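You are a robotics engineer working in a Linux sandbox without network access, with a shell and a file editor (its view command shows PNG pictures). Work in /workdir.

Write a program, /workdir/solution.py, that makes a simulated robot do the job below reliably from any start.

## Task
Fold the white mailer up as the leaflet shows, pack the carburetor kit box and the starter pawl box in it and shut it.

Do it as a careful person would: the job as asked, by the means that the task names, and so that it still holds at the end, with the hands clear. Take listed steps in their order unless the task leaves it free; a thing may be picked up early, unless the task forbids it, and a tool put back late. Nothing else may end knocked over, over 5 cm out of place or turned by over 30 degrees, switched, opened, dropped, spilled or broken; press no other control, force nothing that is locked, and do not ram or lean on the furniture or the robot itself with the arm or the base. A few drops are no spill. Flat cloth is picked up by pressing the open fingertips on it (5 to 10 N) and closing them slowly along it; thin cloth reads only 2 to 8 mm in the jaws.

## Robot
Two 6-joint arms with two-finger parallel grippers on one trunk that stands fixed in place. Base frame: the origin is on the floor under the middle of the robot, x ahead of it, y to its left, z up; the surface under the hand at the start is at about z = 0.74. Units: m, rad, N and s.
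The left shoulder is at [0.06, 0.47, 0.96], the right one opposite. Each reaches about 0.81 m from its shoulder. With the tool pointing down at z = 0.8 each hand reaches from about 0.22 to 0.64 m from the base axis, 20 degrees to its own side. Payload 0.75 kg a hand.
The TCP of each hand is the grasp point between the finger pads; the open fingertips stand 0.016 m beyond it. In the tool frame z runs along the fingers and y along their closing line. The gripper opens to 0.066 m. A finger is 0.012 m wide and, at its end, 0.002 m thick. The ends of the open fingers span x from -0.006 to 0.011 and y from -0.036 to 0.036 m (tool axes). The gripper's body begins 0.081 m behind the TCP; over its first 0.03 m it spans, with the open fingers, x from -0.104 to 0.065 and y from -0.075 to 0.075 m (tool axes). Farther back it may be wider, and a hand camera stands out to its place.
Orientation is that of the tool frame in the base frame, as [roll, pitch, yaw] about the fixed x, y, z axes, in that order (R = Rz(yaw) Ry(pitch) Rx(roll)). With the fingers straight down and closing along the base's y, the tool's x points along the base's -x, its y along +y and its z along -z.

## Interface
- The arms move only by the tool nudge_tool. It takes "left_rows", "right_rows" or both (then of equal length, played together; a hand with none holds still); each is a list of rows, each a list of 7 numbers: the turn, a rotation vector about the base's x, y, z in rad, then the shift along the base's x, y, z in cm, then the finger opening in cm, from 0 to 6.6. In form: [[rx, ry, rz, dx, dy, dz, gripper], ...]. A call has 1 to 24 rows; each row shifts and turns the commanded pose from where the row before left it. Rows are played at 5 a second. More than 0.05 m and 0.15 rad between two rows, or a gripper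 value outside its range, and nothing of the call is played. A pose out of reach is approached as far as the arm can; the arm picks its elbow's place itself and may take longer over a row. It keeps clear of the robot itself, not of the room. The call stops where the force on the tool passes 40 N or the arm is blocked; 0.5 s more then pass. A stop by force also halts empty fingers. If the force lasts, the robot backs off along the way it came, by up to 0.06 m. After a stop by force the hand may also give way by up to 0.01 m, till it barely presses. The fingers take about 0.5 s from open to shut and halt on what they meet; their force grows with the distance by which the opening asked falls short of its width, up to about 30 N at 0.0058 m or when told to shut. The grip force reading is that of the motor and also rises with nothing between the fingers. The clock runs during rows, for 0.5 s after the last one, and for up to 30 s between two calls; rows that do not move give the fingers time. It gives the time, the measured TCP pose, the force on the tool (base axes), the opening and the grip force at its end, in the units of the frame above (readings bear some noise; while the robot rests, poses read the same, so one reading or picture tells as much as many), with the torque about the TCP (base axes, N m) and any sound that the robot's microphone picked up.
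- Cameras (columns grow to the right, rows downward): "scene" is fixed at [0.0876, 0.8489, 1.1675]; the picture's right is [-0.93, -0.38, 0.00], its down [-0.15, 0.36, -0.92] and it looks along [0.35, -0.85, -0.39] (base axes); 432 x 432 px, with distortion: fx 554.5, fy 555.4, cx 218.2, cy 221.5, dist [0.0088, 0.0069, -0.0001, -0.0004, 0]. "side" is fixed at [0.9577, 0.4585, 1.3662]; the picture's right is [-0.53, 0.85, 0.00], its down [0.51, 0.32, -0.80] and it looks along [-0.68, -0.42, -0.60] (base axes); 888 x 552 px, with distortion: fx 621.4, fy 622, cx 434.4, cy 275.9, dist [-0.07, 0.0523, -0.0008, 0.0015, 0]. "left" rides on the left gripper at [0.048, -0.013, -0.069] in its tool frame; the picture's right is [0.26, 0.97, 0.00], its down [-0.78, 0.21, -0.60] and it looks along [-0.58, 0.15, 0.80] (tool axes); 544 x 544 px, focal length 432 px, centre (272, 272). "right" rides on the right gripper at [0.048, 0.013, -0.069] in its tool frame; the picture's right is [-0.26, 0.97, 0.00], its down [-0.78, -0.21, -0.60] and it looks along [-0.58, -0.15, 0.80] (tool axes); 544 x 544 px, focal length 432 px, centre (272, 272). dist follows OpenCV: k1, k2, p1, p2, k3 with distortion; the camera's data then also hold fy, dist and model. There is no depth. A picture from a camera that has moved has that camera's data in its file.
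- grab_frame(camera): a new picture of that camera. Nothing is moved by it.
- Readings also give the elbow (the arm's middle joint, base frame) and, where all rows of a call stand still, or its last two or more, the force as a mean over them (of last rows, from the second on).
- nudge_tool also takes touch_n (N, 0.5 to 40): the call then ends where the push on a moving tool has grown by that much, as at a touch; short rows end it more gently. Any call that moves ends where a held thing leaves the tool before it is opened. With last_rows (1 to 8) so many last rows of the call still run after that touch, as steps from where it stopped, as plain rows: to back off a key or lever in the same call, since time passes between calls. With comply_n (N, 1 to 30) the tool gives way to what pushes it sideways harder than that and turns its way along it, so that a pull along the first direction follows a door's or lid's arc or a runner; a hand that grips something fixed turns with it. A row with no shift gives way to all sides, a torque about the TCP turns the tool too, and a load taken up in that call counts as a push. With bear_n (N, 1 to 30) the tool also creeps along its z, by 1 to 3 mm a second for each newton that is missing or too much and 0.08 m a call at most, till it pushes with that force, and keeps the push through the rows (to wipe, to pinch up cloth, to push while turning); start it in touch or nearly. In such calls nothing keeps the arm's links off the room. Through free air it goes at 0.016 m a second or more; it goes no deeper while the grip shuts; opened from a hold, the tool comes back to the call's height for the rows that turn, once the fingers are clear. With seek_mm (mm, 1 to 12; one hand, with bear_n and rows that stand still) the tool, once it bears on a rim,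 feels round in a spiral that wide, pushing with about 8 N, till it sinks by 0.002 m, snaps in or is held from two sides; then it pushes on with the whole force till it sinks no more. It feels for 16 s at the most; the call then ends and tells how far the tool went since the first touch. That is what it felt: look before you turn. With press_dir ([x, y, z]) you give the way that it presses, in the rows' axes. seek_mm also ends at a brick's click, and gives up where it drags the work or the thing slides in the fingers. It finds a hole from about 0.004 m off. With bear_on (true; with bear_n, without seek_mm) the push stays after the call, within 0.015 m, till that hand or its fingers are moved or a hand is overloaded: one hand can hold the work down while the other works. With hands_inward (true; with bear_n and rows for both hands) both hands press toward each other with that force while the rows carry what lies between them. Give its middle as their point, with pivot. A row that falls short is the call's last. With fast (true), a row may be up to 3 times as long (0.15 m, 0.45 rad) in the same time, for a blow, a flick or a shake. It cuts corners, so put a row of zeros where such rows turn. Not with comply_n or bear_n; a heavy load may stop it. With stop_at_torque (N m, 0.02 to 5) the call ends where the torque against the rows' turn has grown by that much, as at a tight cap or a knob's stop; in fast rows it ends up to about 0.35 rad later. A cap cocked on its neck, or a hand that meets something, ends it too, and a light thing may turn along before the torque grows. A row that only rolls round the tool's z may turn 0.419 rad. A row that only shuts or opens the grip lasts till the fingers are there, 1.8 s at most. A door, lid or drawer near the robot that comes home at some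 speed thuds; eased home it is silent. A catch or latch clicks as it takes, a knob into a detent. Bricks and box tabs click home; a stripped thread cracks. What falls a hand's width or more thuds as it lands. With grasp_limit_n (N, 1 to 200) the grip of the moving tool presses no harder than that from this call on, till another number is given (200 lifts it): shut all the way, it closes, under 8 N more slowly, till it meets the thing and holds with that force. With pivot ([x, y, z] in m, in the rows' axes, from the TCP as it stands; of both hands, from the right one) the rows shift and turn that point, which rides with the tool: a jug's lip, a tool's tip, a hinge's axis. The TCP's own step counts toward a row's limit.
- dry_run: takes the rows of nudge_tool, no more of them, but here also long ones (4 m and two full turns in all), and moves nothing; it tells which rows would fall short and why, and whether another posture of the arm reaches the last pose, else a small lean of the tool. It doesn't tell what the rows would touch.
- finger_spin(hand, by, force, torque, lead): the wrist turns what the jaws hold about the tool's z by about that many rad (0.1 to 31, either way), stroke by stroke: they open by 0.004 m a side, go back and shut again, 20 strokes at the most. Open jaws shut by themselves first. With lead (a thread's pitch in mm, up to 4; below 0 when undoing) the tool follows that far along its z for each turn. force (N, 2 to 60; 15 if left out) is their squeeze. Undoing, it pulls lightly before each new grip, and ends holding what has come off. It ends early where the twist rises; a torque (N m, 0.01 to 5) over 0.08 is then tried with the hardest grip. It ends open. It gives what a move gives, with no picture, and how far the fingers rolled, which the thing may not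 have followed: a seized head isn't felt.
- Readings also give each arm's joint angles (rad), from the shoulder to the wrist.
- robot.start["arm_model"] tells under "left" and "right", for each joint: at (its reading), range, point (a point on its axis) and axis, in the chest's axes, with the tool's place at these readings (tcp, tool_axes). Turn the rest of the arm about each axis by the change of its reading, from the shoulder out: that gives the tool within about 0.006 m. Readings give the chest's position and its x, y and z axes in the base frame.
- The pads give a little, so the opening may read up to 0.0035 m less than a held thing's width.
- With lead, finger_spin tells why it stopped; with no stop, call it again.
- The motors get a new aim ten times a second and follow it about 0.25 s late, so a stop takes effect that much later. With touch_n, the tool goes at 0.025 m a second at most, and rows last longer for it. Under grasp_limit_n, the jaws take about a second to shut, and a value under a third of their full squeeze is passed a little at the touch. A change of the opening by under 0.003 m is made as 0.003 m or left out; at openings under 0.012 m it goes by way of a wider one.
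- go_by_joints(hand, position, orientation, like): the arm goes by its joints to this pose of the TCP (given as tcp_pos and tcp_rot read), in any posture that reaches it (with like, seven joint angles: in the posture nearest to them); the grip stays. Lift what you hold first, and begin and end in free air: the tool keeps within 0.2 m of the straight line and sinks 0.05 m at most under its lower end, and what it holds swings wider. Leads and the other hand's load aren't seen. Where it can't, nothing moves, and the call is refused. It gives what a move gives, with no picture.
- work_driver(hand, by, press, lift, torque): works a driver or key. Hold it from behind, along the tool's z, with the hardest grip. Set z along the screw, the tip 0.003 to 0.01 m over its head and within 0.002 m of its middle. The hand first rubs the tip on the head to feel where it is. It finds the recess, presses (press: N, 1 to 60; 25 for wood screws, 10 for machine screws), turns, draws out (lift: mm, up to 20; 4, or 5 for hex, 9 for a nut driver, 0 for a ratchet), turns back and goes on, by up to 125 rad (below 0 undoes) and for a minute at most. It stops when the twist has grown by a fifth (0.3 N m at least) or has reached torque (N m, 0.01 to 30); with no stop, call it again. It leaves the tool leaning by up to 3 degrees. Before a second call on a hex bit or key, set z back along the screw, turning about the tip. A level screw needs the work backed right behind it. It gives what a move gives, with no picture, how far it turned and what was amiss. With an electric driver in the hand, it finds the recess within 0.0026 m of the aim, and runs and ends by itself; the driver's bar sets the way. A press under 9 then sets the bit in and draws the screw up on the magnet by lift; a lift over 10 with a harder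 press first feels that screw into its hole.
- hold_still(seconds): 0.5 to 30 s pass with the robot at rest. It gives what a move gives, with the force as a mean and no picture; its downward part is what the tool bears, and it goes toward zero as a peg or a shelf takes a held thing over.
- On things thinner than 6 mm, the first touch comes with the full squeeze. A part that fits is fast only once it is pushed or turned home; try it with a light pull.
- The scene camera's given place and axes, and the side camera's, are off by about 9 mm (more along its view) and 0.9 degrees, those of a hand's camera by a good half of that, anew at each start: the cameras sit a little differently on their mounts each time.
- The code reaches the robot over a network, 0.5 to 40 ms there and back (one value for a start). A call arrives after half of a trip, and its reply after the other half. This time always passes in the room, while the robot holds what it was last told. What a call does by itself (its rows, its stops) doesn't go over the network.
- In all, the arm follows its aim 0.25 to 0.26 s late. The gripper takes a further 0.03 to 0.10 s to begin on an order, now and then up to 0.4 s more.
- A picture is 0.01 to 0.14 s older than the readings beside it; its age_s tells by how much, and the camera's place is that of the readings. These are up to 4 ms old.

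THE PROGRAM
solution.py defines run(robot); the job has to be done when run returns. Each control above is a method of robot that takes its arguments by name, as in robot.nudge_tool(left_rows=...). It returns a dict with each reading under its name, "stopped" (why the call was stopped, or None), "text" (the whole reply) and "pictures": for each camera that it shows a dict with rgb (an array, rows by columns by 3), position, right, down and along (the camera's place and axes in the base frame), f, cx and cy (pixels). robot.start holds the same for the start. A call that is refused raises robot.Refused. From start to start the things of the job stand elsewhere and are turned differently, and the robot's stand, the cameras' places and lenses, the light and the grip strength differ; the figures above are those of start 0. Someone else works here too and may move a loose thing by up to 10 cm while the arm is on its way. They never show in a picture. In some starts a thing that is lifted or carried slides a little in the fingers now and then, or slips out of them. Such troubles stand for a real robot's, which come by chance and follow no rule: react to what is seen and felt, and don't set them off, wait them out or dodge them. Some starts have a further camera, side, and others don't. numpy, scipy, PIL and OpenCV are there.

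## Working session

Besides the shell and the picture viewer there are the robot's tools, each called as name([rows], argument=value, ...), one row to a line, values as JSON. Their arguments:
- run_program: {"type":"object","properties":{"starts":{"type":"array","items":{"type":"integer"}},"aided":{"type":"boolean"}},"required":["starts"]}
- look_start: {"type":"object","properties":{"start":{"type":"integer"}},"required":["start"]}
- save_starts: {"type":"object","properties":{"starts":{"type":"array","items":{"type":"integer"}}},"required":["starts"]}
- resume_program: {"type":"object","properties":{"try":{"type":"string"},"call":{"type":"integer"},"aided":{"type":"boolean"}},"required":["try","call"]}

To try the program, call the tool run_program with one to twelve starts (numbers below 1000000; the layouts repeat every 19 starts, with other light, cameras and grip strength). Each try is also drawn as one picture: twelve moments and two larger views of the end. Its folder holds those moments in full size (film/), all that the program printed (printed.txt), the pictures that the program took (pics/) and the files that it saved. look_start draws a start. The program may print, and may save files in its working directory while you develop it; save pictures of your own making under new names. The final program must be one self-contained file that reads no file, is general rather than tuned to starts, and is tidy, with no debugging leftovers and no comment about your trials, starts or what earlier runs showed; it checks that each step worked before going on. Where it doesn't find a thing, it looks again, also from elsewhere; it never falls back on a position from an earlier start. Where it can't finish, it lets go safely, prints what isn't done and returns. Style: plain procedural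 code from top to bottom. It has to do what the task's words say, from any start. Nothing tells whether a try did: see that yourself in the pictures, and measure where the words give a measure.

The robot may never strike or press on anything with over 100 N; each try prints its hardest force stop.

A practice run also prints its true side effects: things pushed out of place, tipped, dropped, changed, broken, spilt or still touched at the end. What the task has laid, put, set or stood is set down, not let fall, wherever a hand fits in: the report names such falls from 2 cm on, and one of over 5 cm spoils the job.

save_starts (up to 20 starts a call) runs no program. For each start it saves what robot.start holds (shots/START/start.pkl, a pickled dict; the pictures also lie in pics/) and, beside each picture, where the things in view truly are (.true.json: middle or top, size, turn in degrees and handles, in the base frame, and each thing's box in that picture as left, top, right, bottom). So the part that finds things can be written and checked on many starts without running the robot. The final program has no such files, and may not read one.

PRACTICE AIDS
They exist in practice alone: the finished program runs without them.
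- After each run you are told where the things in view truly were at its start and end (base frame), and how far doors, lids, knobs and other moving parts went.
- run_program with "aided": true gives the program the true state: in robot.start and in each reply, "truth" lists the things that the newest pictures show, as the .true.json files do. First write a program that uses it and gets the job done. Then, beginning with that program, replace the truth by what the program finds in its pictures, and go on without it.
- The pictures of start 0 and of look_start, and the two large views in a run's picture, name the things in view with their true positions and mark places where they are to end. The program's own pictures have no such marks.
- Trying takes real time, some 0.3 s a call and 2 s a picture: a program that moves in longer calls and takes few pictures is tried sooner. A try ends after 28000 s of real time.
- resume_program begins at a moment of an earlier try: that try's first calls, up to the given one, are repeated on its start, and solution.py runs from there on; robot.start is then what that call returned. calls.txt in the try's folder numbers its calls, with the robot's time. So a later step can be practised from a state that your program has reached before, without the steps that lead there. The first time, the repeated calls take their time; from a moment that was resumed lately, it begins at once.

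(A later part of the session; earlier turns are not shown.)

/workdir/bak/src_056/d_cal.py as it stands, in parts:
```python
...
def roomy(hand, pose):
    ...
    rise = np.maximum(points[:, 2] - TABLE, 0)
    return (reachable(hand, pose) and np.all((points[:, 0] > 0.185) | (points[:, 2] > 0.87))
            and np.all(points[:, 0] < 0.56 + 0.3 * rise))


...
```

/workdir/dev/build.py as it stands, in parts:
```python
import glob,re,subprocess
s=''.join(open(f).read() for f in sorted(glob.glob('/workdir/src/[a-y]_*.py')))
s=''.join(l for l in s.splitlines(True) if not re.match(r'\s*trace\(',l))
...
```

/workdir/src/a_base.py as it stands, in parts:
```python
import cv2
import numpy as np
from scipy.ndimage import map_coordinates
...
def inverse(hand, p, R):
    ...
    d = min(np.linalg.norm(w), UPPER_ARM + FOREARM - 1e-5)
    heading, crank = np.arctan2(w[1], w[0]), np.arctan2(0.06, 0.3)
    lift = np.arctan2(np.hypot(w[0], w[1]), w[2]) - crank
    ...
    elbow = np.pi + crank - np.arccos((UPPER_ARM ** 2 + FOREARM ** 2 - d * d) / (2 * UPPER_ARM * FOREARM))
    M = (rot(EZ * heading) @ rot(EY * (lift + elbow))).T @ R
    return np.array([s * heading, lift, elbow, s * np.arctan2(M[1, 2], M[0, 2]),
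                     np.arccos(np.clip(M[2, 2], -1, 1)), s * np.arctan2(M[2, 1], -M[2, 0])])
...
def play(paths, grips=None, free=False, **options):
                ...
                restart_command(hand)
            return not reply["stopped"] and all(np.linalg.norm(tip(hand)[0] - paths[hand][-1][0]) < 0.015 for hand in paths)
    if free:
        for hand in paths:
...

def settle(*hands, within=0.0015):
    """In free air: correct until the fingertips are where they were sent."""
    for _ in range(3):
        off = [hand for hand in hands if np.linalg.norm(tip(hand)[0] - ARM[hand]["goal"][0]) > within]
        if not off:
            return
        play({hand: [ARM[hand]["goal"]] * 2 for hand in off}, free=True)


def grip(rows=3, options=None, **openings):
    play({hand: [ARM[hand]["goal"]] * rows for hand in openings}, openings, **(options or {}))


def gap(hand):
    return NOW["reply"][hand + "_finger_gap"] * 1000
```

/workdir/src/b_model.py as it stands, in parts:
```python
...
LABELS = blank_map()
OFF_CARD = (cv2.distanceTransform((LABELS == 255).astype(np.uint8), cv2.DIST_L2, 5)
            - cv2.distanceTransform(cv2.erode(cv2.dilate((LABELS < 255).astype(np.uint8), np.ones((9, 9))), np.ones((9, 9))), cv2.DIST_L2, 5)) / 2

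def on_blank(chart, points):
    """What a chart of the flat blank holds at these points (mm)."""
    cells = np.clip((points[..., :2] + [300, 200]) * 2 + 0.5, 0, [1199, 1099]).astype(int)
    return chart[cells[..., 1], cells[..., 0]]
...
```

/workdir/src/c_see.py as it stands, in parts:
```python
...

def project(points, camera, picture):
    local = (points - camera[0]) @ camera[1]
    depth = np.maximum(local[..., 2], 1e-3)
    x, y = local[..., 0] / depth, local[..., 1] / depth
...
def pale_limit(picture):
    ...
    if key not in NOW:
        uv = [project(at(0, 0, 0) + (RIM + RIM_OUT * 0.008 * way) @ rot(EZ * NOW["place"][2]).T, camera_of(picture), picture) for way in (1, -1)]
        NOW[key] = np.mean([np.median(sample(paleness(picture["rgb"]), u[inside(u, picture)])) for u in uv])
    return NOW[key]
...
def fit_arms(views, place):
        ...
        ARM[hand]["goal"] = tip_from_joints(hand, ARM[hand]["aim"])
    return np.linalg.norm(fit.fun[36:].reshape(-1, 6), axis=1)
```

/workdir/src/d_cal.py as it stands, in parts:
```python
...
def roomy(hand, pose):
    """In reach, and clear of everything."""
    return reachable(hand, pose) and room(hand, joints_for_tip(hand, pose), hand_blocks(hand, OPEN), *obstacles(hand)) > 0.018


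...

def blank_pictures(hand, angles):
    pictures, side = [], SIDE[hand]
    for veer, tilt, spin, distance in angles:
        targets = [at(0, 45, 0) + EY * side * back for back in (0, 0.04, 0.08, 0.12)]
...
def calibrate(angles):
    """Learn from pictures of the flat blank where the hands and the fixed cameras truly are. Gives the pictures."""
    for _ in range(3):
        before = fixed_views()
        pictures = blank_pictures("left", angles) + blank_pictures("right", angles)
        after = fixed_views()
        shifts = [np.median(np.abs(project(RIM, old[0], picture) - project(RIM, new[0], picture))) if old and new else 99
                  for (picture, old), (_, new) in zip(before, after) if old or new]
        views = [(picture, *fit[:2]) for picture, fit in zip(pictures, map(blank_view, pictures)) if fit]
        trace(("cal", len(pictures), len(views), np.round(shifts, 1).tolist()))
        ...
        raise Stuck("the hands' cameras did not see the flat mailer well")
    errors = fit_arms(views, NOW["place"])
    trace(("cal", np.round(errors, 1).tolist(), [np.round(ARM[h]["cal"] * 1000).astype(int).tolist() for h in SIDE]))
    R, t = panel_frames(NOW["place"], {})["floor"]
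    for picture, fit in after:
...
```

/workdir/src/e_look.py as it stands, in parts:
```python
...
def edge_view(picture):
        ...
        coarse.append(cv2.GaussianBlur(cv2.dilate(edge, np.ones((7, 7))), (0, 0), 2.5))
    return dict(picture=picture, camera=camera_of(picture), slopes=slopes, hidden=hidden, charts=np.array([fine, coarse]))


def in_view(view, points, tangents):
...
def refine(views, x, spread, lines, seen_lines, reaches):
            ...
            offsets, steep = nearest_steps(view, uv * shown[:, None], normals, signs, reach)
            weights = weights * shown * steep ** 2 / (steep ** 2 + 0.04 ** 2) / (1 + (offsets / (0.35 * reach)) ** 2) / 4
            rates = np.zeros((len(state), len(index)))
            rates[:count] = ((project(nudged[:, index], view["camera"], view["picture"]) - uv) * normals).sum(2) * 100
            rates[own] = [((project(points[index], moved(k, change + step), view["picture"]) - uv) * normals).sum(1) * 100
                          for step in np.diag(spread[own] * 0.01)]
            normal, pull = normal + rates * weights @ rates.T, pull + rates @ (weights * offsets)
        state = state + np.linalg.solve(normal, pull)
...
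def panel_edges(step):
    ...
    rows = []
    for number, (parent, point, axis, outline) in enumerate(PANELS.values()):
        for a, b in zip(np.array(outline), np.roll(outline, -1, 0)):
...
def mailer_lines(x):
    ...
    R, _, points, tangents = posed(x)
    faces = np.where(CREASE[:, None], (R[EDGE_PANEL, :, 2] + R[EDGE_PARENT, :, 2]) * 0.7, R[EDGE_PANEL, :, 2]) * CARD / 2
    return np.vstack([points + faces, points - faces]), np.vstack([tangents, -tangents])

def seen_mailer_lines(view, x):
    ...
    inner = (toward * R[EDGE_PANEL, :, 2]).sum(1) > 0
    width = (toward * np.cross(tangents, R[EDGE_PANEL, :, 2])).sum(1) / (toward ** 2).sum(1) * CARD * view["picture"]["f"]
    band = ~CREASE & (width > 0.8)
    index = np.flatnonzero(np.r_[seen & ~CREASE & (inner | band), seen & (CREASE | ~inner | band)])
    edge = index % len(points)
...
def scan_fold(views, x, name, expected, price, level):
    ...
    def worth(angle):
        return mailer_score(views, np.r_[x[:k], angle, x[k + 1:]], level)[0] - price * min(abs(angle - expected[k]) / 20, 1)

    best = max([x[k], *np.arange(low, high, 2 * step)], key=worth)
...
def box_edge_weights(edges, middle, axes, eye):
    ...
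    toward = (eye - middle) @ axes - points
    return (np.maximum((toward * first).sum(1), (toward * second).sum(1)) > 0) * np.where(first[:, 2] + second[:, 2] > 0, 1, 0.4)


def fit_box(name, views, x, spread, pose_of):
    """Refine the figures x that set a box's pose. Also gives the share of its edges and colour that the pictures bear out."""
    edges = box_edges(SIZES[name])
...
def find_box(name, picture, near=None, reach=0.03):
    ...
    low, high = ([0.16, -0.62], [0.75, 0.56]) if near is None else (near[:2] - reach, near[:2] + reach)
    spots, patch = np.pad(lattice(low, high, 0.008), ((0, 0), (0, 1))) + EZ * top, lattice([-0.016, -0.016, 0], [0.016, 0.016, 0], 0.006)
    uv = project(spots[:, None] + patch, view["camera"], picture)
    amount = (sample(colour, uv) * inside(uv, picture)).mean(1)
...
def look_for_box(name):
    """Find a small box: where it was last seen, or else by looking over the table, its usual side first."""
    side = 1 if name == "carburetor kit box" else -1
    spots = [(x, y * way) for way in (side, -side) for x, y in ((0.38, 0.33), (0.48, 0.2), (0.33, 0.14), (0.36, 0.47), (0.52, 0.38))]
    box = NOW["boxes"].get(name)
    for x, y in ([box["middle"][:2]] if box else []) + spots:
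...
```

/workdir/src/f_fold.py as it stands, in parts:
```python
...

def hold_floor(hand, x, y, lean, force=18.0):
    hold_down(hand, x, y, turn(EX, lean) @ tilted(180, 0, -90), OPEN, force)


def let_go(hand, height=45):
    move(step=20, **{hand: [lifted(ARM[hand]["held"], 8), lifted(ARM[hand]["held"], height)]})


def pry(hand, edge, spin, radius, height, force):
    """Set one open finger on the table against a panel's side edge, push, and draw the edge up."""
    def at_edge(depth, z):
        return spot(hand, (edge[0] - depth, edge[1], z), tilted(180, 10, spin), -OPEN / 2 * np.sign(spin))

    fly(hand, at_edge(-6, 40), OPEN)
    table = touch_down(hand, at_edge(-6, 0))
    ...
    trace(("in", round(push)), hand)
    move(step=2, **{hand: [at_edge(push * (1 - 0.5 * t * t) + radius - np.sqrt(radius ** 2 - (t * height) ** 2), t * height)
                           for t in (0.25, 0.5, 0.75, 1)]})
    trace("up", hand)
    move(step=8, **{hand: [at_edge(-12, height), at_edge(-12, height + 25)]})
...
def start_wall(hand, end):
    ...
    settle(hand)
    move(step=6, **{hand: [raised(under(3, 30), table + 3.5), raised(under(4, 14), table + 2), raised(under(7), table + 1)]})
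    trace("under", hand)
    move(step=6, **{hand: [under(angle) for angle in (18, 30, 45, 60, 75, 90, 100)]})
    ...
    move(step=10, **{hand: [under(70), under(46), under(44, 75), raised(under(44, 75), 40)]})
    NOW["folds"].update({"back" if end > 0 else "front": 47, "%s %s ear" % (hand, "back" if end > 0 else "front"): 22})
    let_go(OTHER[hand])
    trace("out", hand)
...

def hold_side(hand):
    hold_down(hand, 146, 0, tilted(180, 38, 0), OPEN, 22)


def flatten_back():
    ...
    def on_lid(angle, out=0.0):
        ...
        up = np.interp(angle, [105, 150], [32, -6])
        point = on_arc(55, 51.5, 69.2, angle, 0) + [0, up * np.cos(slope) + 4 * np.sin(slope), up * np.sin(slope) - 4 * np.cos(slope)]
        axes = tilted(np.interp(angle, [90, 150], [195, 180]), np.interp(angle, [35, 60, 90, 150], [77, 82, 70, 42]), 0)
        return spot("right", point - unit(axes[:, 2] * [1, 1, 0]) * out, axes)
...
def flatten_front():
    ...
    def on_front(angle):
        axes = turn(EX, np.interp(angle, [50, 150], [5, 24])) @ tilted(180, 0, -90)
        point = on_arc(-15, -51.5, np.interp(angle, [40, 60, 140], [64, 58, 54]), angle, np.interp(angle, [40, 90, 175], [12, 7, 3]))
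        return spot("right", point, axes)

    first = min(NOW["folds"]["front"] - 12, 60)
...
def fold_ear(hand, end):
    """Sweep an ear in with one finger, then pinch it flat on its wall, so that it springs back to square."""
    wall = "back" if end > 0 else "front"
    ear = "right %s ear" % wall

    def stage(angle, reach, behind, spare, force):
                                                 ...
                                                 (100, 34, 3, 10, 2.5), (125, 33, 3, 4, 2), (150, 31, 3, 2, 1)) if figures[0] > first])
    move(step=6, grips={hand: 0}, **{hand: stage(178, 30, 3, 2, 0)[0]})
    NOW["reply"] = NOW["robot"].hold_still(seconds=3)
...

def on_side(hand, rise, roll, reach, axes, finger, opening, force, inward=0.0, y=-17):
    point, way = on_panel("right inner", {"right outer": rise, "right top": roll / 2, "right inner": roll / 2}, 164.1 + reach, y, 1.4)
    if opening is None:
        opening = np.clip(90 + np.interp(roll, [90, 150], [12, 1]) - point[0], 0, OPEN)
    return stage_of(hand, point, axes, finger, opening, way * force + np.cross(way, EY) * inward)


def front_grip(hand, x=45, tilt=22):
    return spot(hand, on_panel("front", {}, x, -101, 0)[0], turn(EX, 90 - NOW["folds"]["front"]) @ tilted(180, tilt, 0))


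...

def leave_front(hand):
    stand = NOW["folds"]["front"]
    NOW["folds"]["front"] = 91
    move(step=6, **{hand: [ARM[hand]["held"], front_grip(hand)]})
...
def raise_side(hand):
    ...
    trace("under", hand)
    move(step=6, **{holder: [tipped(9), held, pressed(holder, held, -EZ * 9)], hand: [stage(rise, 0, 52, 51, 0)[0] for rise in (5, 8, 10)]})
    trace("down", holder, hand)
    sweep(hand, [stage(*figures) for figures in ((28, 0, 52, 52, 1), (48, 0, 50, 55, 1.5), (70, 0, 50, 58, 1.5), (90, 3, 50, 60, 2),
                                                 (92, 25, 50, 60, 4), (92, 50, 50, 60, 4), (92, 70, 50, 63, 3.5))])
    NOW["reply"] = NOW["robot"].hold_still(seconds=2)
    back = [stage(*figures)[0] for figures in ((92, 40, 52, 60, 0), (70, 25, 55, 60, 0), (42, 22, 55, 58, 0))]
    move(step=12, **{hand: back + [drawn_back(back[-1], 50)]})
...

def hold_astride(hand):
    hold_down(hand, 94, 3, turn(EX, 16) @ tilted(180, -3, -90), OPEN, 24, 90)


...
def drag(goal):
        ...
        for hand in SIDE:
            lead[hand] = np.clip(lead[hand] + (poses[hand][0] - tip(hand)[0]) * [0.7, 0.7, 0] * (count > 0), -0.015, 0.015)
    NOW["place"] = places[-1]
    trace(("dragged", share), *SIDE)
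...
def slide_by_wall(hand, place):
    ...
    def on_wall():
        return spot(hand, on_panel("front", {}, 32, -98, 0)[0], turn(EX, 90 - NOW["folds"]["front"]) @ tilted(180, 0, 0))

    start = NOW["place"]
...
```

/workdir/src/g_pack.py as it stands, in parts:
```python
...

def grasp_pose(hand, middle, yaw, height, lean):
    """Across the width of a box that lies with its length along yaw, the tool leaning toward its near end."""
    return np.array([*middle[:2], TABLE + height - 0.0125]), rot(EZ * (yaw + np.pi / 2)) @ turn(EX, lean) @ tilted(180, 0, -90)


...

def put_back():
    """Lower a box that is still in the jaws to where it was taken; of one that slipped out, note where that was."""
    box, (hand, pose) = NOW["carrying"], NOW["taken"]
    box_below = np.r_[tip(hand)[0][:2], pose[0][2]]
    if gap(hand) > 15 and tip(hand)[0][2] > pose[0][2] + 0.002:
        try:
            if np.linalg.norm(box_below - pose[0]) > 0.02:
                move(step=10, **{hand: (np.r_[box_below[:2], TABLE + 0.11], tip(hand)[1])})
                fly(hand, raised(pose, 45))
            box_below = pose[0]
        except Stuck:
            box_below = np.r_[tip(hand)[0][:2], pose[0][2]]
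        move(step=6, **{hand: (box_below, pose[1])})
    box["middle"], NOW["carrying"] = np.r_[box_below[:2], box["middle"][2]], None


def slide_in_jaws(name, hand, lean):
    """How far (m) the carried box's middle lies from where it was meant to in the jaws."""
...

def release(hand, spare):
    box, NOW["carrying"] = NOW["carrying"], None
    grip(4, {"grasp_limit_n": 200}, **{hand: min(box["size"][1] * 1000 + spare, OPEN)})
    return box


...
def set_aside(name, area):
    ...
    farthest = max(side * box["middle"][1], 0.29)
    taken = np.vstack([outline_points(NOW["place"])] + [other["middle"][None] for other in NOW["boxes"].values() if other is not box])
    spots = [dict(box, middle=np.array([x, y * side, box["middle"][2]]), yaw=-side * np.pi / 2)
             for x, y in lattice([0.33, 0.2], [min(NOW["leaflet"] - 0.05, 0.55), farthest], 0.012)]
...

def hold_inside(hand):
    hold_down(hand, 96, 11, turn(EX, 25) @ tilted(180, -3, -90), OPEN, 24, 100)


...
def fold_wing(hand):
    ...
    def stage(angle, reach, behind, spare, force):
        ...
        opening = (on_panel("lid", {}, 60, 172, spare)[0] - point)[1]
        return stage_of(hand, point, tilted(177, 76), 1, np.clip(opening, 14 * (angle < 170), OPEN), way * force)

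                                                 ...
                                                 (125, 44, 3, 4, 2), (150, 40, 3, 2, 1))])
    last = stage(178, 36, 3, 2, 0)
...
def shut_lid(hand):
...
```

```bash
cd /workdir/dev; cat > /tmp/e.py <<'E'
from ed import *
between('g_pack.py','def put_back():','def slide_in_jaws(','''def put_back():
    """Set a box that is still in the jaws down where it was taken; of one that slipped out, note where it fell."""
    box, (hand, grasp) = NOW["carrying"], NOW["taken"]
    if gap(hand) > 15 and np.linalg.norm((tip(hand)[0] - grasp[0])[:2]) > 0.02:
        try:
            move(step=10, **{hand: (np.r_[tip(hand)[0][:2], TABLE + 0.11], tip(hand)[1])})
            fly(hand, raised(grasp, 45))
        except Stuck as trouble:
            print("The box is set down where the hand is: %s." % trouble)
    below = tip(hand)[0][:2]
    if gap(hand) > 15:
        move(step=6, **{hand: (np.r_[below, grasp[0][2]], grasp[1])})
    box["middle"], NOW["carrying"] = np.r_[below, box["middle"][2]], None


''')
E
./dp /tmp/e.py; cat > lint.py <<'E'
import ast,re,sys
s=open('/workdir/solution.py').read(); t=ast.parse(s)
for i,l in enumerate(s.splitlines(),1):
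    if len(l)>120: print('LONG',i,len(l),l.strip()[:60])
loads=[n.id for n in ast.walk(t) if isinstance(n,ast.Name) and isinstance(n.ctx,ast.Load)]
top=set()
for n in t.body:
    if isinstance(n,(ast.FunctionDef,ast.ClassDef)): top.add(n.name)
    elif isinstance(n,ast.Assign): top|={x.id for x in ast.walk(n.targets[0]) if isinstance(x,ast.Name)}
    elif isinstance(n,(ast.Import,ast.ImportFrom)): top|={a.asname or a.name for a in n.names}
print('unused top',[n for n in top if n not in loads])
import builtins
for f in [n for n in t.body if isinstance(n,ast.FunctionDef)]:
    st={n.id for n in ast.walk(f) if isinstance(n,ast.Name) and isinstance(n.ctx,ast.Store)}|{a.arg for n in ast.walk(f) if isinstance(n,ast.arguments) for a in n.args+[x for x in (n.vararg,n.kwarg) if x]}
    inner={n.name for n in ast.walk(f) if isinstance(n,(ast.FunctionDef,ast.ExceptHandler)) and n is not f}
    ld={n.id for n in ast.walk(f) if isinstance(n,ast.Name) and isinstance(n.ctx,ast.Load)}
    u=st-ld-{'_'}
    if u: print('unused local',f.name,u)
    m=ld-st-top-inner-set(dir(builtins))
    if m: print('undefined',f.name,m)
    sh=(st|inner)&top
    if sh: print('shadows',f.name,sh)
    if not ast.get_docstring(f) and f.end_lineno-f.lineno>6: print('nodoc',f.name)
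E
cd /workdir; python dev/build.py; python dev/lint.py; cp dev/aided_stub.py solution.py
```

```text
1986
LONG 213 124 return not reply["stopped"] and all(np.linalg.norm(tip(hand)
LONG 340 146 - cv2.distanceTransform(cv2.erode(cv2.dilate((LABELS < 255).
LONG 626 145 uv = [project(at(0, 0, 0) + (RIM + RIM_OUT * 0.008 * way) @ 
LONG 745 126 return reachable(hand, pose) and room(hand, joints_for_tip(h
LONG 829 121 shifts = [np.median(np.abs(project(RIM, old[0], picture) - p
LONG 881 122 return dict(picture=picture, camera=camera_of(picture), slop
LONG 941 121 weights = weights * shown * steep ** 2 / (steep ** 2 + 0.04 
LONG 944 122 rates[own] = [((project(points[index], moved(k, change + ste
LONG 1019 121 faces = np.where(CREASE[:, None], (R[EDGE_PANEL, :, 2] + R[E
LONG 1029 122 width = (toward * np.cross(tangents, R[EDGE_PANEL, :, 2])).s
LONG 1059 124 return mailer_score(views, np.r_[x[:k], angle, x[k + 1:]], l
LONG 1143 129 return (np.maximum((toward * first).sum(1), (toward * second
LONG 1147 126 """Refine the figures x that set a box's pose. Also gives th
LONG 1178 137 spots, patch = np.pad(lattice(low, high, 0.008), ((0, 0), (0
LONG 1214 133 spots = [(x, y * way) for way in (side, -side) for x, y in (
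LONG 1294 124 move(step=2, **{hand: [at_edge(push * (1 - 0.5 * t * t) + ra
LONG 1318 125 move(step=6, **{hand: [raised(under(3, 30), table + 3.5), ra
LONG 1354 134 point = on_arc(55, 51.5, 69.2, angle, 0) + [0, up * np.cos(s
LONG 1373 133 point = on_arc(-15, -51.5, np.interp(angle, [40, 60, 140], [
LONG 1429 132 sweep(hand, [stage(*figures) for figures in ((-10, 36, 10, 1
LONG 1430 135 (100, 34, 3, 10, 2.5), (125, 33, 3, 4, 2), (150, 31, 3, 2, 1
LONG 1442 134 point, way = on_panel("right inner", {"right outer": rise, "
LONG 1486 140 move(step=6, **{holder: [tipped(9), held, pressed(holder, he
LONG 1487 132 sweep(hand, [stage(*figures) for figures in ((28, 0, 52, 52,
LONG 1516 135 sweep(hand, [stage(*figures) for figures in ((62, 30, 52, 15
LONG 1603 123 lead[hand] = np.clip(lead[hand] + (poses[hand][0] - tip(hand
LONG 1611 121 return spot(hand, on_panel("front", {}, 32, -98, 0)[0], turn
LONG 1634 127 return np.array([*middle[:2], TABLE + height - 0.0125]), rot
LONG 1733 134 taken = np.vstack([outline_points(NOW["place"])] + [other["m
LONG 1736 124 spots = [s for s in spots if reachable(hand, raised(grasp_po
LONG 1830 133 sweep(hand, [stage(*figures) for figures in ((15, 48, 6, 18,
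LONG 1848 128 axes = turn(EX, NOW["folds"]["back"] + lid + flap / 2 - 180)
LONG 1849 121 return stage_of(hand, on_lid, axes, -1, np.linalg.norm(on_li
LONG 1865 123 + [stage(max(angle, lid + 3), 120, 0, along, 3) for angle, a
LONG 1971 124 STAGES = {"laying the blank out": lay_out, "raising the fron
unused top ['run']
shadows inverse {'heading'}
undefined settle {'within'}
nodoc project
nodoc blank_pictures
unused local calibrate {'errors'}
unused local panel_edges {'axis', 'point'}
shadows fold_ear {'figures'}
shadows raise_side {'figures'}
shadows lock_side {'figures'}
unused local grasp_pose {'hand'}
shadows fold_wing {'figures'}
undefined until {'doubt', 'tries'}
undefined fold {'doubt'}
nodoc lay_out
nodoc fold_sides
nodoc run
```

```bash
cd /workdir/dev; cp -r ../src ../bak/src_063; cat > /tmp/e.py <<'E'
from ed import *
import re
A,B,R,C,D,E,F,G,H='a_base.py b_model.py b_route.py c_see.py d_cal.py e_look.py f_fold.py g_pack.py h_job.py'.split()
sub(A,'import cv2\n','''"""Fold the white mailer, pack the carburetor kit box and the starter pawl box in it, and shut it.

The flat blank serves as a target on which both arms and all cameras are calibrated. From then on a model of the
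mailer, its place and the angle of each crease, is fitted to new pictures after every step, and a step that did not
take is done again. Card springs back, so each crease is bent well beyond the angle at which it is to rest.

A pose is (position, axes) of the fingertips in the base frame, in m. Places on the mailer are in mm in its own frame:
X to the right along its floor, Y toward its lid, z up from the table. They are given for its right side and mirrored
for the left hand. Angles of folds and of the tool are in degrees.
"""
import cv2
''')
sub(A,'heading, crank = np.arctan2(w[1], w[0])','swing, crank = np.arctan2(w[1], w[0])')
sub(A,'rot(EZ * heading) @ rot(EY * (lift','rot(EZ * swing) @ rot(EY * (lift')
sub(A,'np.array([s * heading, lift','np.array([s * swing, lift')
sub(A,'''            return not reply["stopped"] and all(np.linalg.norm(tip(hand)[0] - paths[hand][-1][0]) < 0.015 for hand in paths)
''','''            short = max(np.linalg.norm(tip(hand)[0] - paths[hand][-1][0]) for hand in paths)
            return not reply["stopped"] and short < 0.015
''')
sub(A,'def settle(*hands, within=0.0015):','def settle(hand):')
sub(A,'''        off = [hand for hand in hands if np.linalg.norm(tip(hand)[0] - ARM[hand]["goal"][0]) > within]
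        if not off:
            return
        play({hand: [ARM[hand]["goal"]] * 2 for hand in off}, free=True)
''','''        if np.linalg.norm(tip(hand)[0] - ARM[hand]["goal"][0]) > 0.0015:
            play({hand: [ARM[hand]["goal"]] * 2}, free=True)
''')
sub(A,'''def grip(rows=3, options=None, **openings):
''','''def grip(rows=3, options=None, **openings):
    """Open or shut hands (mm) where they stand."""
''')
sub(A,'''def gap(hand):
    return NOW["reply"][hand + "_finger_gap"] * 1000
''','''def gap(hand):
    return NOW["reply"][hand + "_finger_gap"] * 1000


def dwell(seconds):
    """Keep a crease bent for a while, so that the card takes the fold."""
    NOW["reply"] = NOW["robot"].hold_still(seconds=seconds)
''')
for f in (F,G):
    p='/workdir/src/'+f; s=open(p).read()
    s=re.sub(r'NOW\["reply"\] = NOW\["robot"\].hold_still\(seconds=(\d)\)',r'dwell(\1)',s); open(p,'w').write(s)
between(B,'OFF_CARD = (','\n\ndef on_blank','''CARD_AREA = cv2.morphologyEx((LABELS < 255).astype(np.uint8), cv2.MORPH_CLOSE, np.ones((9, 9)))
OFF_CARD = (cv2.distanceTransform((LABELS == 255).astype(np.uint8), cv2.DIST_L2, 5)
            - cv2.distanceTransform(CARD_AREA, cv2.DIST_L2, 5)) / 2
''')
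sub(C,'''def project(points, camera, picture):
''','''def project(points, camera, picture):
    """Pixels for points in the base frame, with the picture's lens."""
''')
sub(C,'''        uv = [project(at(0, 0, 0) + (RIM + RIM_OUT * 0.008 * way) @ rot(EZ * NOW["place"][2]).T, camera_of(picture), picture) for way in (1, -1)]
''','''        rims = [at(0, 0, 0) + (RIM + RIM_OUT * out) @ rot(EZ * NOW["place"][2]).T for out in (0.008, -0.008)]
        uv = [project(rim, camera_of(picture), picture) for rim in rims]
''')
sub(C,'''    return np.linalg.norm(fit.fun[36:].reshape(-1, 6), axis=1)
''','''    trace(("cal", np.linalg.norm(fit.fun[36:].reshape(-1, 6), axis=1).round(1).tolist()))
''')
sub(D,'''    errors = fit_arms(views, NOW["place"])
    trace(("cal", np.round(errors, 1).tolist(), [np.round(ARM[h]["cal"] * 1000).astype(int).tolist() for h in SIDE]))
''','''    fit_arms(views, NOW["place"])
''')
sub(D,'''    return reachable(hand, pose) and room(hand, joints_for_tip(hand, pose), hand_blocks(hand, OPEN), *obstacles(hand)) > 0.018
''','''    return (reachable(hand, pose)
            and room(hand, joints_for_tip(hand, pose), hand_blocks(hand, OPEN), *obstacles(hand)) > 0.018)
''')
sub(D,'''def blank_pictures(hand, angles):
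''','''def blank_pictures(hand, angles):
    """Pictures of the flat blank by a hand's camera, from these ways of looking."""
''')
sub(D,'''        shifts = [np.median(np.abs(project(RIM, old[0], picture) - project(RIM, new[0], picture))) if old and new else 99
                  for (picture, old), (_, new) in zip(before, after) if old or new]
''','''        shifts = [np.median(np.abs(project(RIM, old[0], picture) - project(RIM, new[0], picture))) if old and new
                  else np.inf for (picture, old), (_, new) in zip(before, after) if old or new]
''')
sub(D,'''    """Learn from pictures of the flat blank where the hands and the fixed cameras truly are. Gives the pictures."""
''','''    """Learn from pictures of the flat blank where the hands and the fixed cameras truly are. Gives the pictures.

    They are taken again if the fixed cameras show that the blank was moved meanwhile.
    """
''')
sub(E,'''    return dict(picture=picture, camera=camera_of(picture), slopes=slopes, hidden=hidden, charts=np.array([fine, coarse]))
''','''    return dict(picture=picture, camera=camera_of(picture), slopes=slopes, hidden=hidden,
                charts=np.array([fine, coarse]))
''')
sub(E,'''            weights = weights * shown * steep ** 2 / (steep ** 2 + 0.04 ** 2) / (1 + (offsets / (0.35 * reach)) ** 2) / 4
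''','''            weights = weights * shown * steep ** 2 / (steep ** 2 + 0.04 ** 2)
            weights /= 4 * (1 + (offsets / (0.35 * reach)) ** 2)
''')
sub(E,'''            rates[own] = [((project(points[index], moved(k, change + step), view["picture"]) - uv) * normals).sum(1) * 100
                          for step in np.diag(spread[own] * 0.01)]
''','''            shaken = [project(points[index], moved(k, change + step), view["picture"])
                      for step in np.diag(spread[own] * 0.01)]
            rates[own] = ((np.array(shaken) - uv) * normals).sum(2) * 100
''')
sub(E,'for number, (parent, point, axis, outline) in enumerate','for number, (parent, _, _, outline) in enumerate')
sub(E,'''    faces = np.where(CREASE[:, None], (R[EDGE_PANEL, :, 2] + R[EDGE_PARENT, :, 2]) * 0.7, R[EDGE_PANEL, :, 2]) * CARD / 2
''','''    inward = R[EDGE_PANEL, :, 2]
    faces = np.where(CREASE[:, None], (inward + R[EDGE_PARENT, :, 2]) * 0.7, inward) * CARD / 2
''')
sub(E,'''    width = (toward * np.cross(tangents, R[EDGE_PANEL, :, 2])).sum(1) / (toward ** 2).sum(1) * CARD * view["picture"]["f"]
    band = ~CREASE & (width > 0.8)
''','''    width = (toward * np.cross(tangents, R[EDGE_PANEL, :, 2])).sum(1) / (toward ** 2).sum(1) * CARD
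    band = ~CREASE & (width * view["picture"]["f"] > 0.8)
''')
sub(E,'''        return mailer_score(views, np.r_[x[:k], angle, x[k + 1:]], level)[0] - price * min(abs(angle - expected[k]) / 20, 1)
''','''        score, _ = mailer_score(views, np.r_[x[:k], angle, x[k + 1:]], level)
        return score - price * min(abs(angle - expected[k]) / 20, 1)
''')
sub(E,'''    return (np.maximum((toward * first).sum(1), (toward * second).sum(1)) > 0) * np.where(first[:, 2] + second[:, 2] > 0, 1, 0.4)
''','''    facing = np.maximum((toward * first).sum(1), (toward * second).sum(1)) > 0
    return facing * np.where(first[:, 2] + second[:, 2] > 0, 1, 0.4)
''')
sub(E,'''"""Refine the figures x that set a box's pose. Also gives the share of its edges and colour that the pictures bear out."""''','''"""Refine the figures x that set a box's pose. Also gives how far the pictures bear out its edges and colour."""''')
sub(E,'''    spots, patch = np.pad(lattice(low, high, 0.008), ((0, 0), (0, 1))) + EZ * top, lattice([-0.016, -0.016, 0], [0.016, 0.016, 0], 0.006)
''','''    spots = np.pad(lattice(low, high, 0.008), ((0, 0), (0, 1))) + EZ * top
    patch = lattice([-0.016, -0.016, 0], [0.016, 0.016, 0], 0.006)
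''')
sub(E,'''    spots = [(x, y * way) for way in (side, -side) for x, y in ((0.38, 0.33), (0.48, 0.2), (0.33, 0.14), (0.36, 0.47), (0.52, 0.38))]
''','''    spots = [(x, y * way) for way in (side, -side)
             for x, y in ((0.38, 0.33), (0.48, 0.2), (0.33, 0.14), (0.36, 0.47), (0.52, 0.38))]
''')
sub(E,'''or else by looking over the table, its usual side first."""
    side = 1 if name == "carburetor kit box" else -1
    spots = [(x, y * way) for way in (side, -side)
''','''or else by looking over the table, one half after the other."""
    side = -np.sign(SLOTS[name])
    spots = [(x, y * way) for way in (side, -side)
''')
sub(F,'''    move(step=2, **{hand: [at_edge(push * (1 - 0.5 * t * t) + radius - np.sqrt(radius ** 2 - (t * height) ** 2), t * height)
                           for t in (0.25, 0.5, 0.75, 1)]})
''','''    arc = [at_edge(push * (1 - 0.5 * t * t) + radius - np.sqrt(radius ** 2 - (t * height) ** 2), t * height)
           for t in (0.25, 0.5, 0.75, 1)]
    move(step=2, **{hand: arc})
''')
sub(F,'''push, and draw the edge up."""
''','''push, and draw the edge up.

    Gives the height (mm) at which the table was felt.
    """
''')
sub(F,'''    move(step=6, **{hand: [raised(under(3, 30), table + 3.5), raised(under(4, 14), table + 2), raised(under(7), table + 1)]})
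''','''    move(step=6, **{hand: [raised(under(angle, out), table + spare)
                           for angle, out, spare in ((3, 30, 3.5), (4, 14, 2), (7, 0, 1))]})
''')
sub(F,'''    NOW["folds"].update({"back" if end > 0 else "front": 47, "%s %s ear" % (hand, "back" if end > 0 else "front"): 22})
''','''    wall = "back" if end > 0 else "front"
    NOW["folds"].update({wall: 47, "%s %s ear" % (hand, wall): 22})
''')
sub(F,'''        point = on_arc(55, 51.5, 69.2, angle, 0) + [0, up * np.cos(slope) + 4 * np.sin(slope), up * np.sin(slope) - 4 * np.cos(slope)]
''','''        point = on_arc(55, 51.5, 69.2, angle, 0) + rot(EX * slope) @ [0, up, -4]
''')
sub(F,'''        point = on_arc(-15, -51.5, np.interp(angle, [40, 60, 140], [64, 58, 54]), angle, np.interp(angle, [40, 90, 175], [12, 7, 3]))
        return spot("right", point, axes)
''','''        radius, behind = np.interp(angle, [40, 60, 140], [64, 58, 54]), np.interp(angle, [40, 90, 175], [12, 7, 3])
        return spot("right", on_arc(-15, -51.5, radius, angle, behind), axes)
''')
between(F,'    sweep(hand, [stage(*figures) for figures in ((-10, 36','    move(step=6, grips={hand: 0}, **{hand: stage(178','''    rows = ((-10, 36, 10, 18, 2), (15, 36, 6, 18, 3), (45, 36, 4, 18, 3), (75, 35, 3, 18, 2.5),
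            (100, 34, 3, 10, 2.5), (125, 33, 3, 4, 2), (150, 31, 3, 2, 1))
    sweep(hand, [stage(*row) for row in rows if row[0] > first])
''')
sub(F,'''    point, way = on_panel("right inner", {"right outer": rise, "right top": roll / 2, "right inner": roll / 2}, 164.1 + reach, y, 1.4)
''','''    """A stage on a side's inner half, with the outer half risen and the inner one rolled by these angles.

    With no opening given, the other finger backs the outer half.
    """
    folds = {"right outer": rise, "right top": roll / 2, "right inner": roll / 2}
    point, way = on_panel("right inner", folds, 164.1 + reach, y, 1.4)
''')
sub(F,'force, inward=0.0, y=-17):','force, y=-17):')
sub(F,'way * force + np.cross(way, EY) * inward)','way * force)')
sub(F,'''def front_grip(hand, x=45, tilt=22):
''','''def front_grip(hand, x=45, y=-101, tilt=22):
    """The pose for pinching the front wall from above."""
''')
sub(F,'''    return spot(hand, on_panel("front", {}, x, -101, 0)[0], turn(EX, 90 - NOW["folds"]["front"]) @ tilted(180, tilt, 0))
''','''    return spot(hand, on_panel("front", {}, x, y, 0)[0], turn(EX, 90 - NOW["folds"]["front"]) @ tilted(180, tilt, 0))
''')
sub(F,'''        return spot(hand, on_panel("front", {}, 32, -98, 0)[0], turn(EX, 90 - NOW["folds"]["front"]) @ tilted(180, 0, 0))
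''','''        return front_grip(hand, 32, -98, 0)
''')
sub(F,'''def leave_front(hand):
''','''def leave_front(hand):
    """Set the pinched front wall upright and let it go."""
''')
sub(F,'''    move(step=6, **{holder: [tipped(9), held, pressed(holder, held, -EZ * 9)], hand: [stage(rise, 0, 52, 51, 0)[0] for rise in (5, 8, 10)]})
''','''    move(step=6, **{holder: [tipped(9), held, pressed(holder, held, -EZ * 9)],
                    hand: [stage(rise, 0, 52, 51, 0)[0] for rise in (5, 8, 10)]})
''')
between(F,'    sweep(hand, [stage(*figures) for figures in ((28, 0, 52','    dwell(2)','''    rows = ((28, 0, 52, 52, 1), (48, 0, 50, 55, 1.5), (70, 0, 50, 58, 1.5), (90, 3, 50, 60, 2),
            (92, 25, 50, 60, 4), (92, 50, 50, 60, 4), (92, 70, 50, 63, 3.5))
    sweep(hand, [stage(*row) for row in rows])
''')
sub(F,'[stage(*figures)[0] for figures in','[stage(*row)[0] for row in')
between(F,'        sweep(hand, [stage(*figures) for figures in ((62, 30','    else:\n        rise','''        rows = ((62, 30, 52, 15, OPEN, 1.5), (88, 36, 52, 18, OPEN, 2), (92, 55, 48, 18, OPEN, 3),
                (92, 76, 45, 16, OPEN, 3.5), (92, 98, 48, 14, None, 3))
        sweep(hand, [stage(*row) for row in rows])
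''')
sub(F,'''            lead[hand] = np.clip(lead[hand] + (poses[hand][0] - tip(hand)[0]) * [0.7, 0.7, 0] * (count > 0), -0.015, 0.015)
''','''            lag = (poses[hand][0] - tip(hand)[0]) * [1, 1, 0] * (count > 0)
            lead[hand] = np.clip(lead[hand] + 0.7 * lag, -0.015, 0.015)
''')
sub(F,'''def hold_floor(hand, x, y, lean, force=18.0):
''','''def hold_floor(hand, x, y, lean, force=18.0):
    """Hold the mailer by its floor, leaning away from the back wall."""
''')
sub(F,'''def hold_side(hand):
''','''def hold_side(hand):
    """Hold the mailer by a side that still lies flat."""
''')
sub(F,'''def hold_astride(hand):
''','''def hold_astride(hand):
    """Hold the mailer with the fingers on both sides of a side's crease."""
''')
sub(F,'''def let_go(hand, height=45):
''','''def let_go(hand, height=45):
    """Lift a hand that held the mailer down."""
''')
sub(G,'''def hold_inside(hand):
''','''def hold_inside(hand):
    """Hold the mailer by its floor, with the fingers astride a locked side."""
''')
sub(G,'''    return np.array([*middle[:2], TABLE + height - 0.0125]), rot(EZ * (yaw + np.pi / 2)) @ turn(EX, lean) @ tilted(180, 0, -90)
''','''    axes = rot(EZ * (yaw + np.pi / 2)) @ turn(EX, lean) @ tilted(180, 0, -90)
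    return np.array([*middle[:2], TABLE + height - 0.0125]), axes
''')
p='/workdir/src/'+G; s=open(p).read(); s=s.replace('grasp_pose(hand, ','grasp_pose('); open(p,'w').write(s)
sub(G,'''    taken = np.vstack([outline_points(NOW["place"])] + [other["middle"][None] for other in NOW["boxes"].values() if other is not box])
''','''    others = [other["middle"] for other in NOW["boxes"].values() if other is not box]
    taken = np.vstack([outline_points(NOW["place"]), *others])
''')
between(G,'    sweep(hand, [stage(*figures) for figures in ((15, 48','    last = stage(178','''    rows = ((15, 48, 6, 18, 3), (45, 48, 4, 18, 3), (75, 47, 3, 18, 2.5), (100, 46, 3, 10, 2.5),
            (125, 44, 3, 4, 2), (150, 40, 3, 2, 1))
    sweep(hand, [stage(*row) for row in rows])
''')
between(G,'        axes = turn(EX, NOW["folds"]["back"] + lid','\n    def on_top','''        tilt = np.interp(lid, [10, 32, 50], [50, 26, 8])
        axes = turn(EX, NOW["folds"]["back"] + lid + flap / 2 - 180) @ tilted(180, tilt, 0)
        force = way * down + np.cross(EX, way) * along
        return stage_of(hand, on_lid, axes, -1, np.linalg.norm(on_lid - on_flap), force)
''')
between(G,'    push([stage(lid, 100, 0, 2, 0)','    let_go(OTHER[hand])\n    push','''    closing = [stage(max(angle, lid + 3), 120, 0, along, 3)
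               for angle, along in ((18, 8), (32, 7), (45, 6), (57, 5), (70, 3))]
    push([stage(lid, 100, 0, 2, 0), stage(lid + 3, 118, 0, 6, 1), *closing, on_top(70, 30, 45, 3)])
''')
sub(G,'''def release(hand, spare):
    box, NOW["carrying"] = NOW["carrying"], None
    grip(4, {"grasp_limit_n": 200}, **{hand: min(box["size"][1] * 1000 + spare, OPEN)})
    return box
''','''def release(hand, spare):
    """Open the jaws this much (mm) wider than the box that they hold."""
    box, NOW["carrying"] = NOW["carrying"], None
    grip(4, {"grasp_limit_n": 200}, **{hand: min(box["size"][1] * 1000 + spare, OPEN)})
''')
between(H,'STAGES = {','\n\ndef run','''STAGES = {"laying the blank out": lay_out, "raising the front and back walls": fold_walls,
          "folding the ears in": fold_ears, "locking the side walls": fold_sides,
          "packing the two boxes": pack_boxes, "shutting the lid": shut}
''')
sub(H,'''def lay_out():
''','''def lay_out():
    """Find everything, calibrate, and bring the flat blank to where both hands can work on it."""
''')
sub(H,'''def fold_sides():
''','''def fold_sides():
    """Raise and lock each side. A wall that leans outward is first set upright by its far ear."""
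''')
sub(H,'''def fold(name, least, action, *arguments, doubt=()):
''','''def fold(name, least, action, *arguments, doubt=()):
    """Work on a crease until it is seen to rest beyond the least angle."""
''')
E
./dp /tmp/e.py; cd /workdir; python dev/build.py; python dev/lint.py; cp dev/aided_stub.py solution.py; grep -n "settle(" src/*.py
```

```text
2048
unused top ['run']
undefined until {'doubt', 'tries'}
undefined fold {'doubt'}
nodoc run
src/a_base.py:255:def settle(hand):
src/f_fold.py:100:    settle(hand)
src/g_pack.py:32:    settle(hand)
src/g_pack.py:40:    settle(hand)
src/g_pack.py:157:    settle(hand)
```

```bash
cd /workdir; ls; ls dev src; cat dev/d6.py | head -80; cat dev/build.py
```

```text
bak
dev
pics
runs
shots
solution.py
src
start0
dev:
__pycache__
aided_stub.py
brief.sh
build.py
cal1.py
cal2.py
cal3.py
cal_15.pkl
ck_b1.pkl
ck_b2.pkl
ck_back.pkl
ck_bleft.pkl
ck_bright.pkl
ck_ears.pkl
ck_eleft.pkl
ck_eright.pkl
ck_f1.pkl
ck_front.pkl
ck_h1.pkl
ck_h2.pkl
ck_hold.pkl
ck_lleft.pkl
ck_lright.pkl
ck_p0.pkl
ck_p1.pkl
ck_p2.pkl
ck_rleft.pkl
ck_rright.pkl
ck_s1.pkl
ck_s10.pkl
ck_s11.pkl
ck_s12.pkl
ck_s2.pkl
ck_s3.pkl
ck_s4.pkl
ck_s5.pkl
ck_s6.pkl
ck_s7.pkl
ck_s8.pkl
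ck_s9.pkl
ck_w0.pkl
ck_wing.pkl
clear.py
d1.py
d2.py
d3.py
d4.py
d5.py
d6.py
d7.py
d8.py
d9.py
dp
ed.py
exp.py
fing.py
fr3.py
fr4.py
fric.py
geo0.py
handview.py
kin.py
kp.py
lib.py
lint.py
log.txt
model.py
mont.py
mv.py
off.py
part.sh
rect0.py
sag.py
sag2.py
show.sh
t_search.py
t_top.py
v0.py
v1.py
v2.py
v3.py

src:
a_base.py
b_model.py
b_route.py
c_see.py
d_cal.py
e_look.py
f_fold.py
g_pack.py
h_job.py
from off import *
import off
start(0.37,0,-105,dict.fromkeys(PANELS,0.0),0.6)
NOW.update(carrying=None,clicks=0,packed=[])
def fl(*d):
    for h in outward(SIDE): lib.fly(h,look_pose(h),OPEN)
    NOW['clicks']=0
lib.look=fl
_g=lib.grip
def g2(rows=3,options=None,**o):
    _g(rows,options,**o)
    if options and options.get('grasp_limit_n')==2: NOW['clicks']+=1
    if options and options.get('grasp_limit_n')==10 and 'want' in NOW: NOW['held']=NOW['want']
    if options and options.get('grasp_limit_n')==200: NOW.pop('held',0)
lib.grip=g2; lib.gap=lambda h:NOW['held'] if 'held' in NOW and ARM[h]['grip']==0 else ARM[h]['grip']
def fb(n,p,near=None,r=0):
    NOW['want']=SIZES[n][1]*1000-1
    return dict(NOW['boxes'].get(n) or (dict(middle=np.array([.28,.42,.749]),yaw=1.57,size=SIZES[n]) if 'carb' in n else dict(middle=np.array([.39,-.41,.75]),yaw=-.8,size=SIZES[n])))
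lib.find_box=fb; lib.snap=lambda h:1; lib.look_for_box=exp._lfb; lib.slide_in_jaws=lambda *a:np.zeros(3)
lib.trace=lambda t,*a: print(t) if isinstance(t,tuple) and t[0] in('STEP','STUCK') else None
for h in SIDE:
    for a in((-64,.38),(-40,.42)): print(roomy(h,look_pose(h,*a)),clear.qinfo(h,look_pose(h,*a)))
make_room(BLANK_PLACE)
for st in list(STAGES.values())[1:]: st()
print('done')
import glob,re,subprocess
s=''.join(open(f).read() for f in sorted(glob.glob('/workdir/src/[a-y]_*.py')))
s=''.join(l for l in s.splitlines(True) if not re.match(r'\s*trace\(',l))
assert 'trace' not in s
open('/workdir/solution.py','w').write(s); compile(s,'s','exec'); print(len(s.splitlines()))
```

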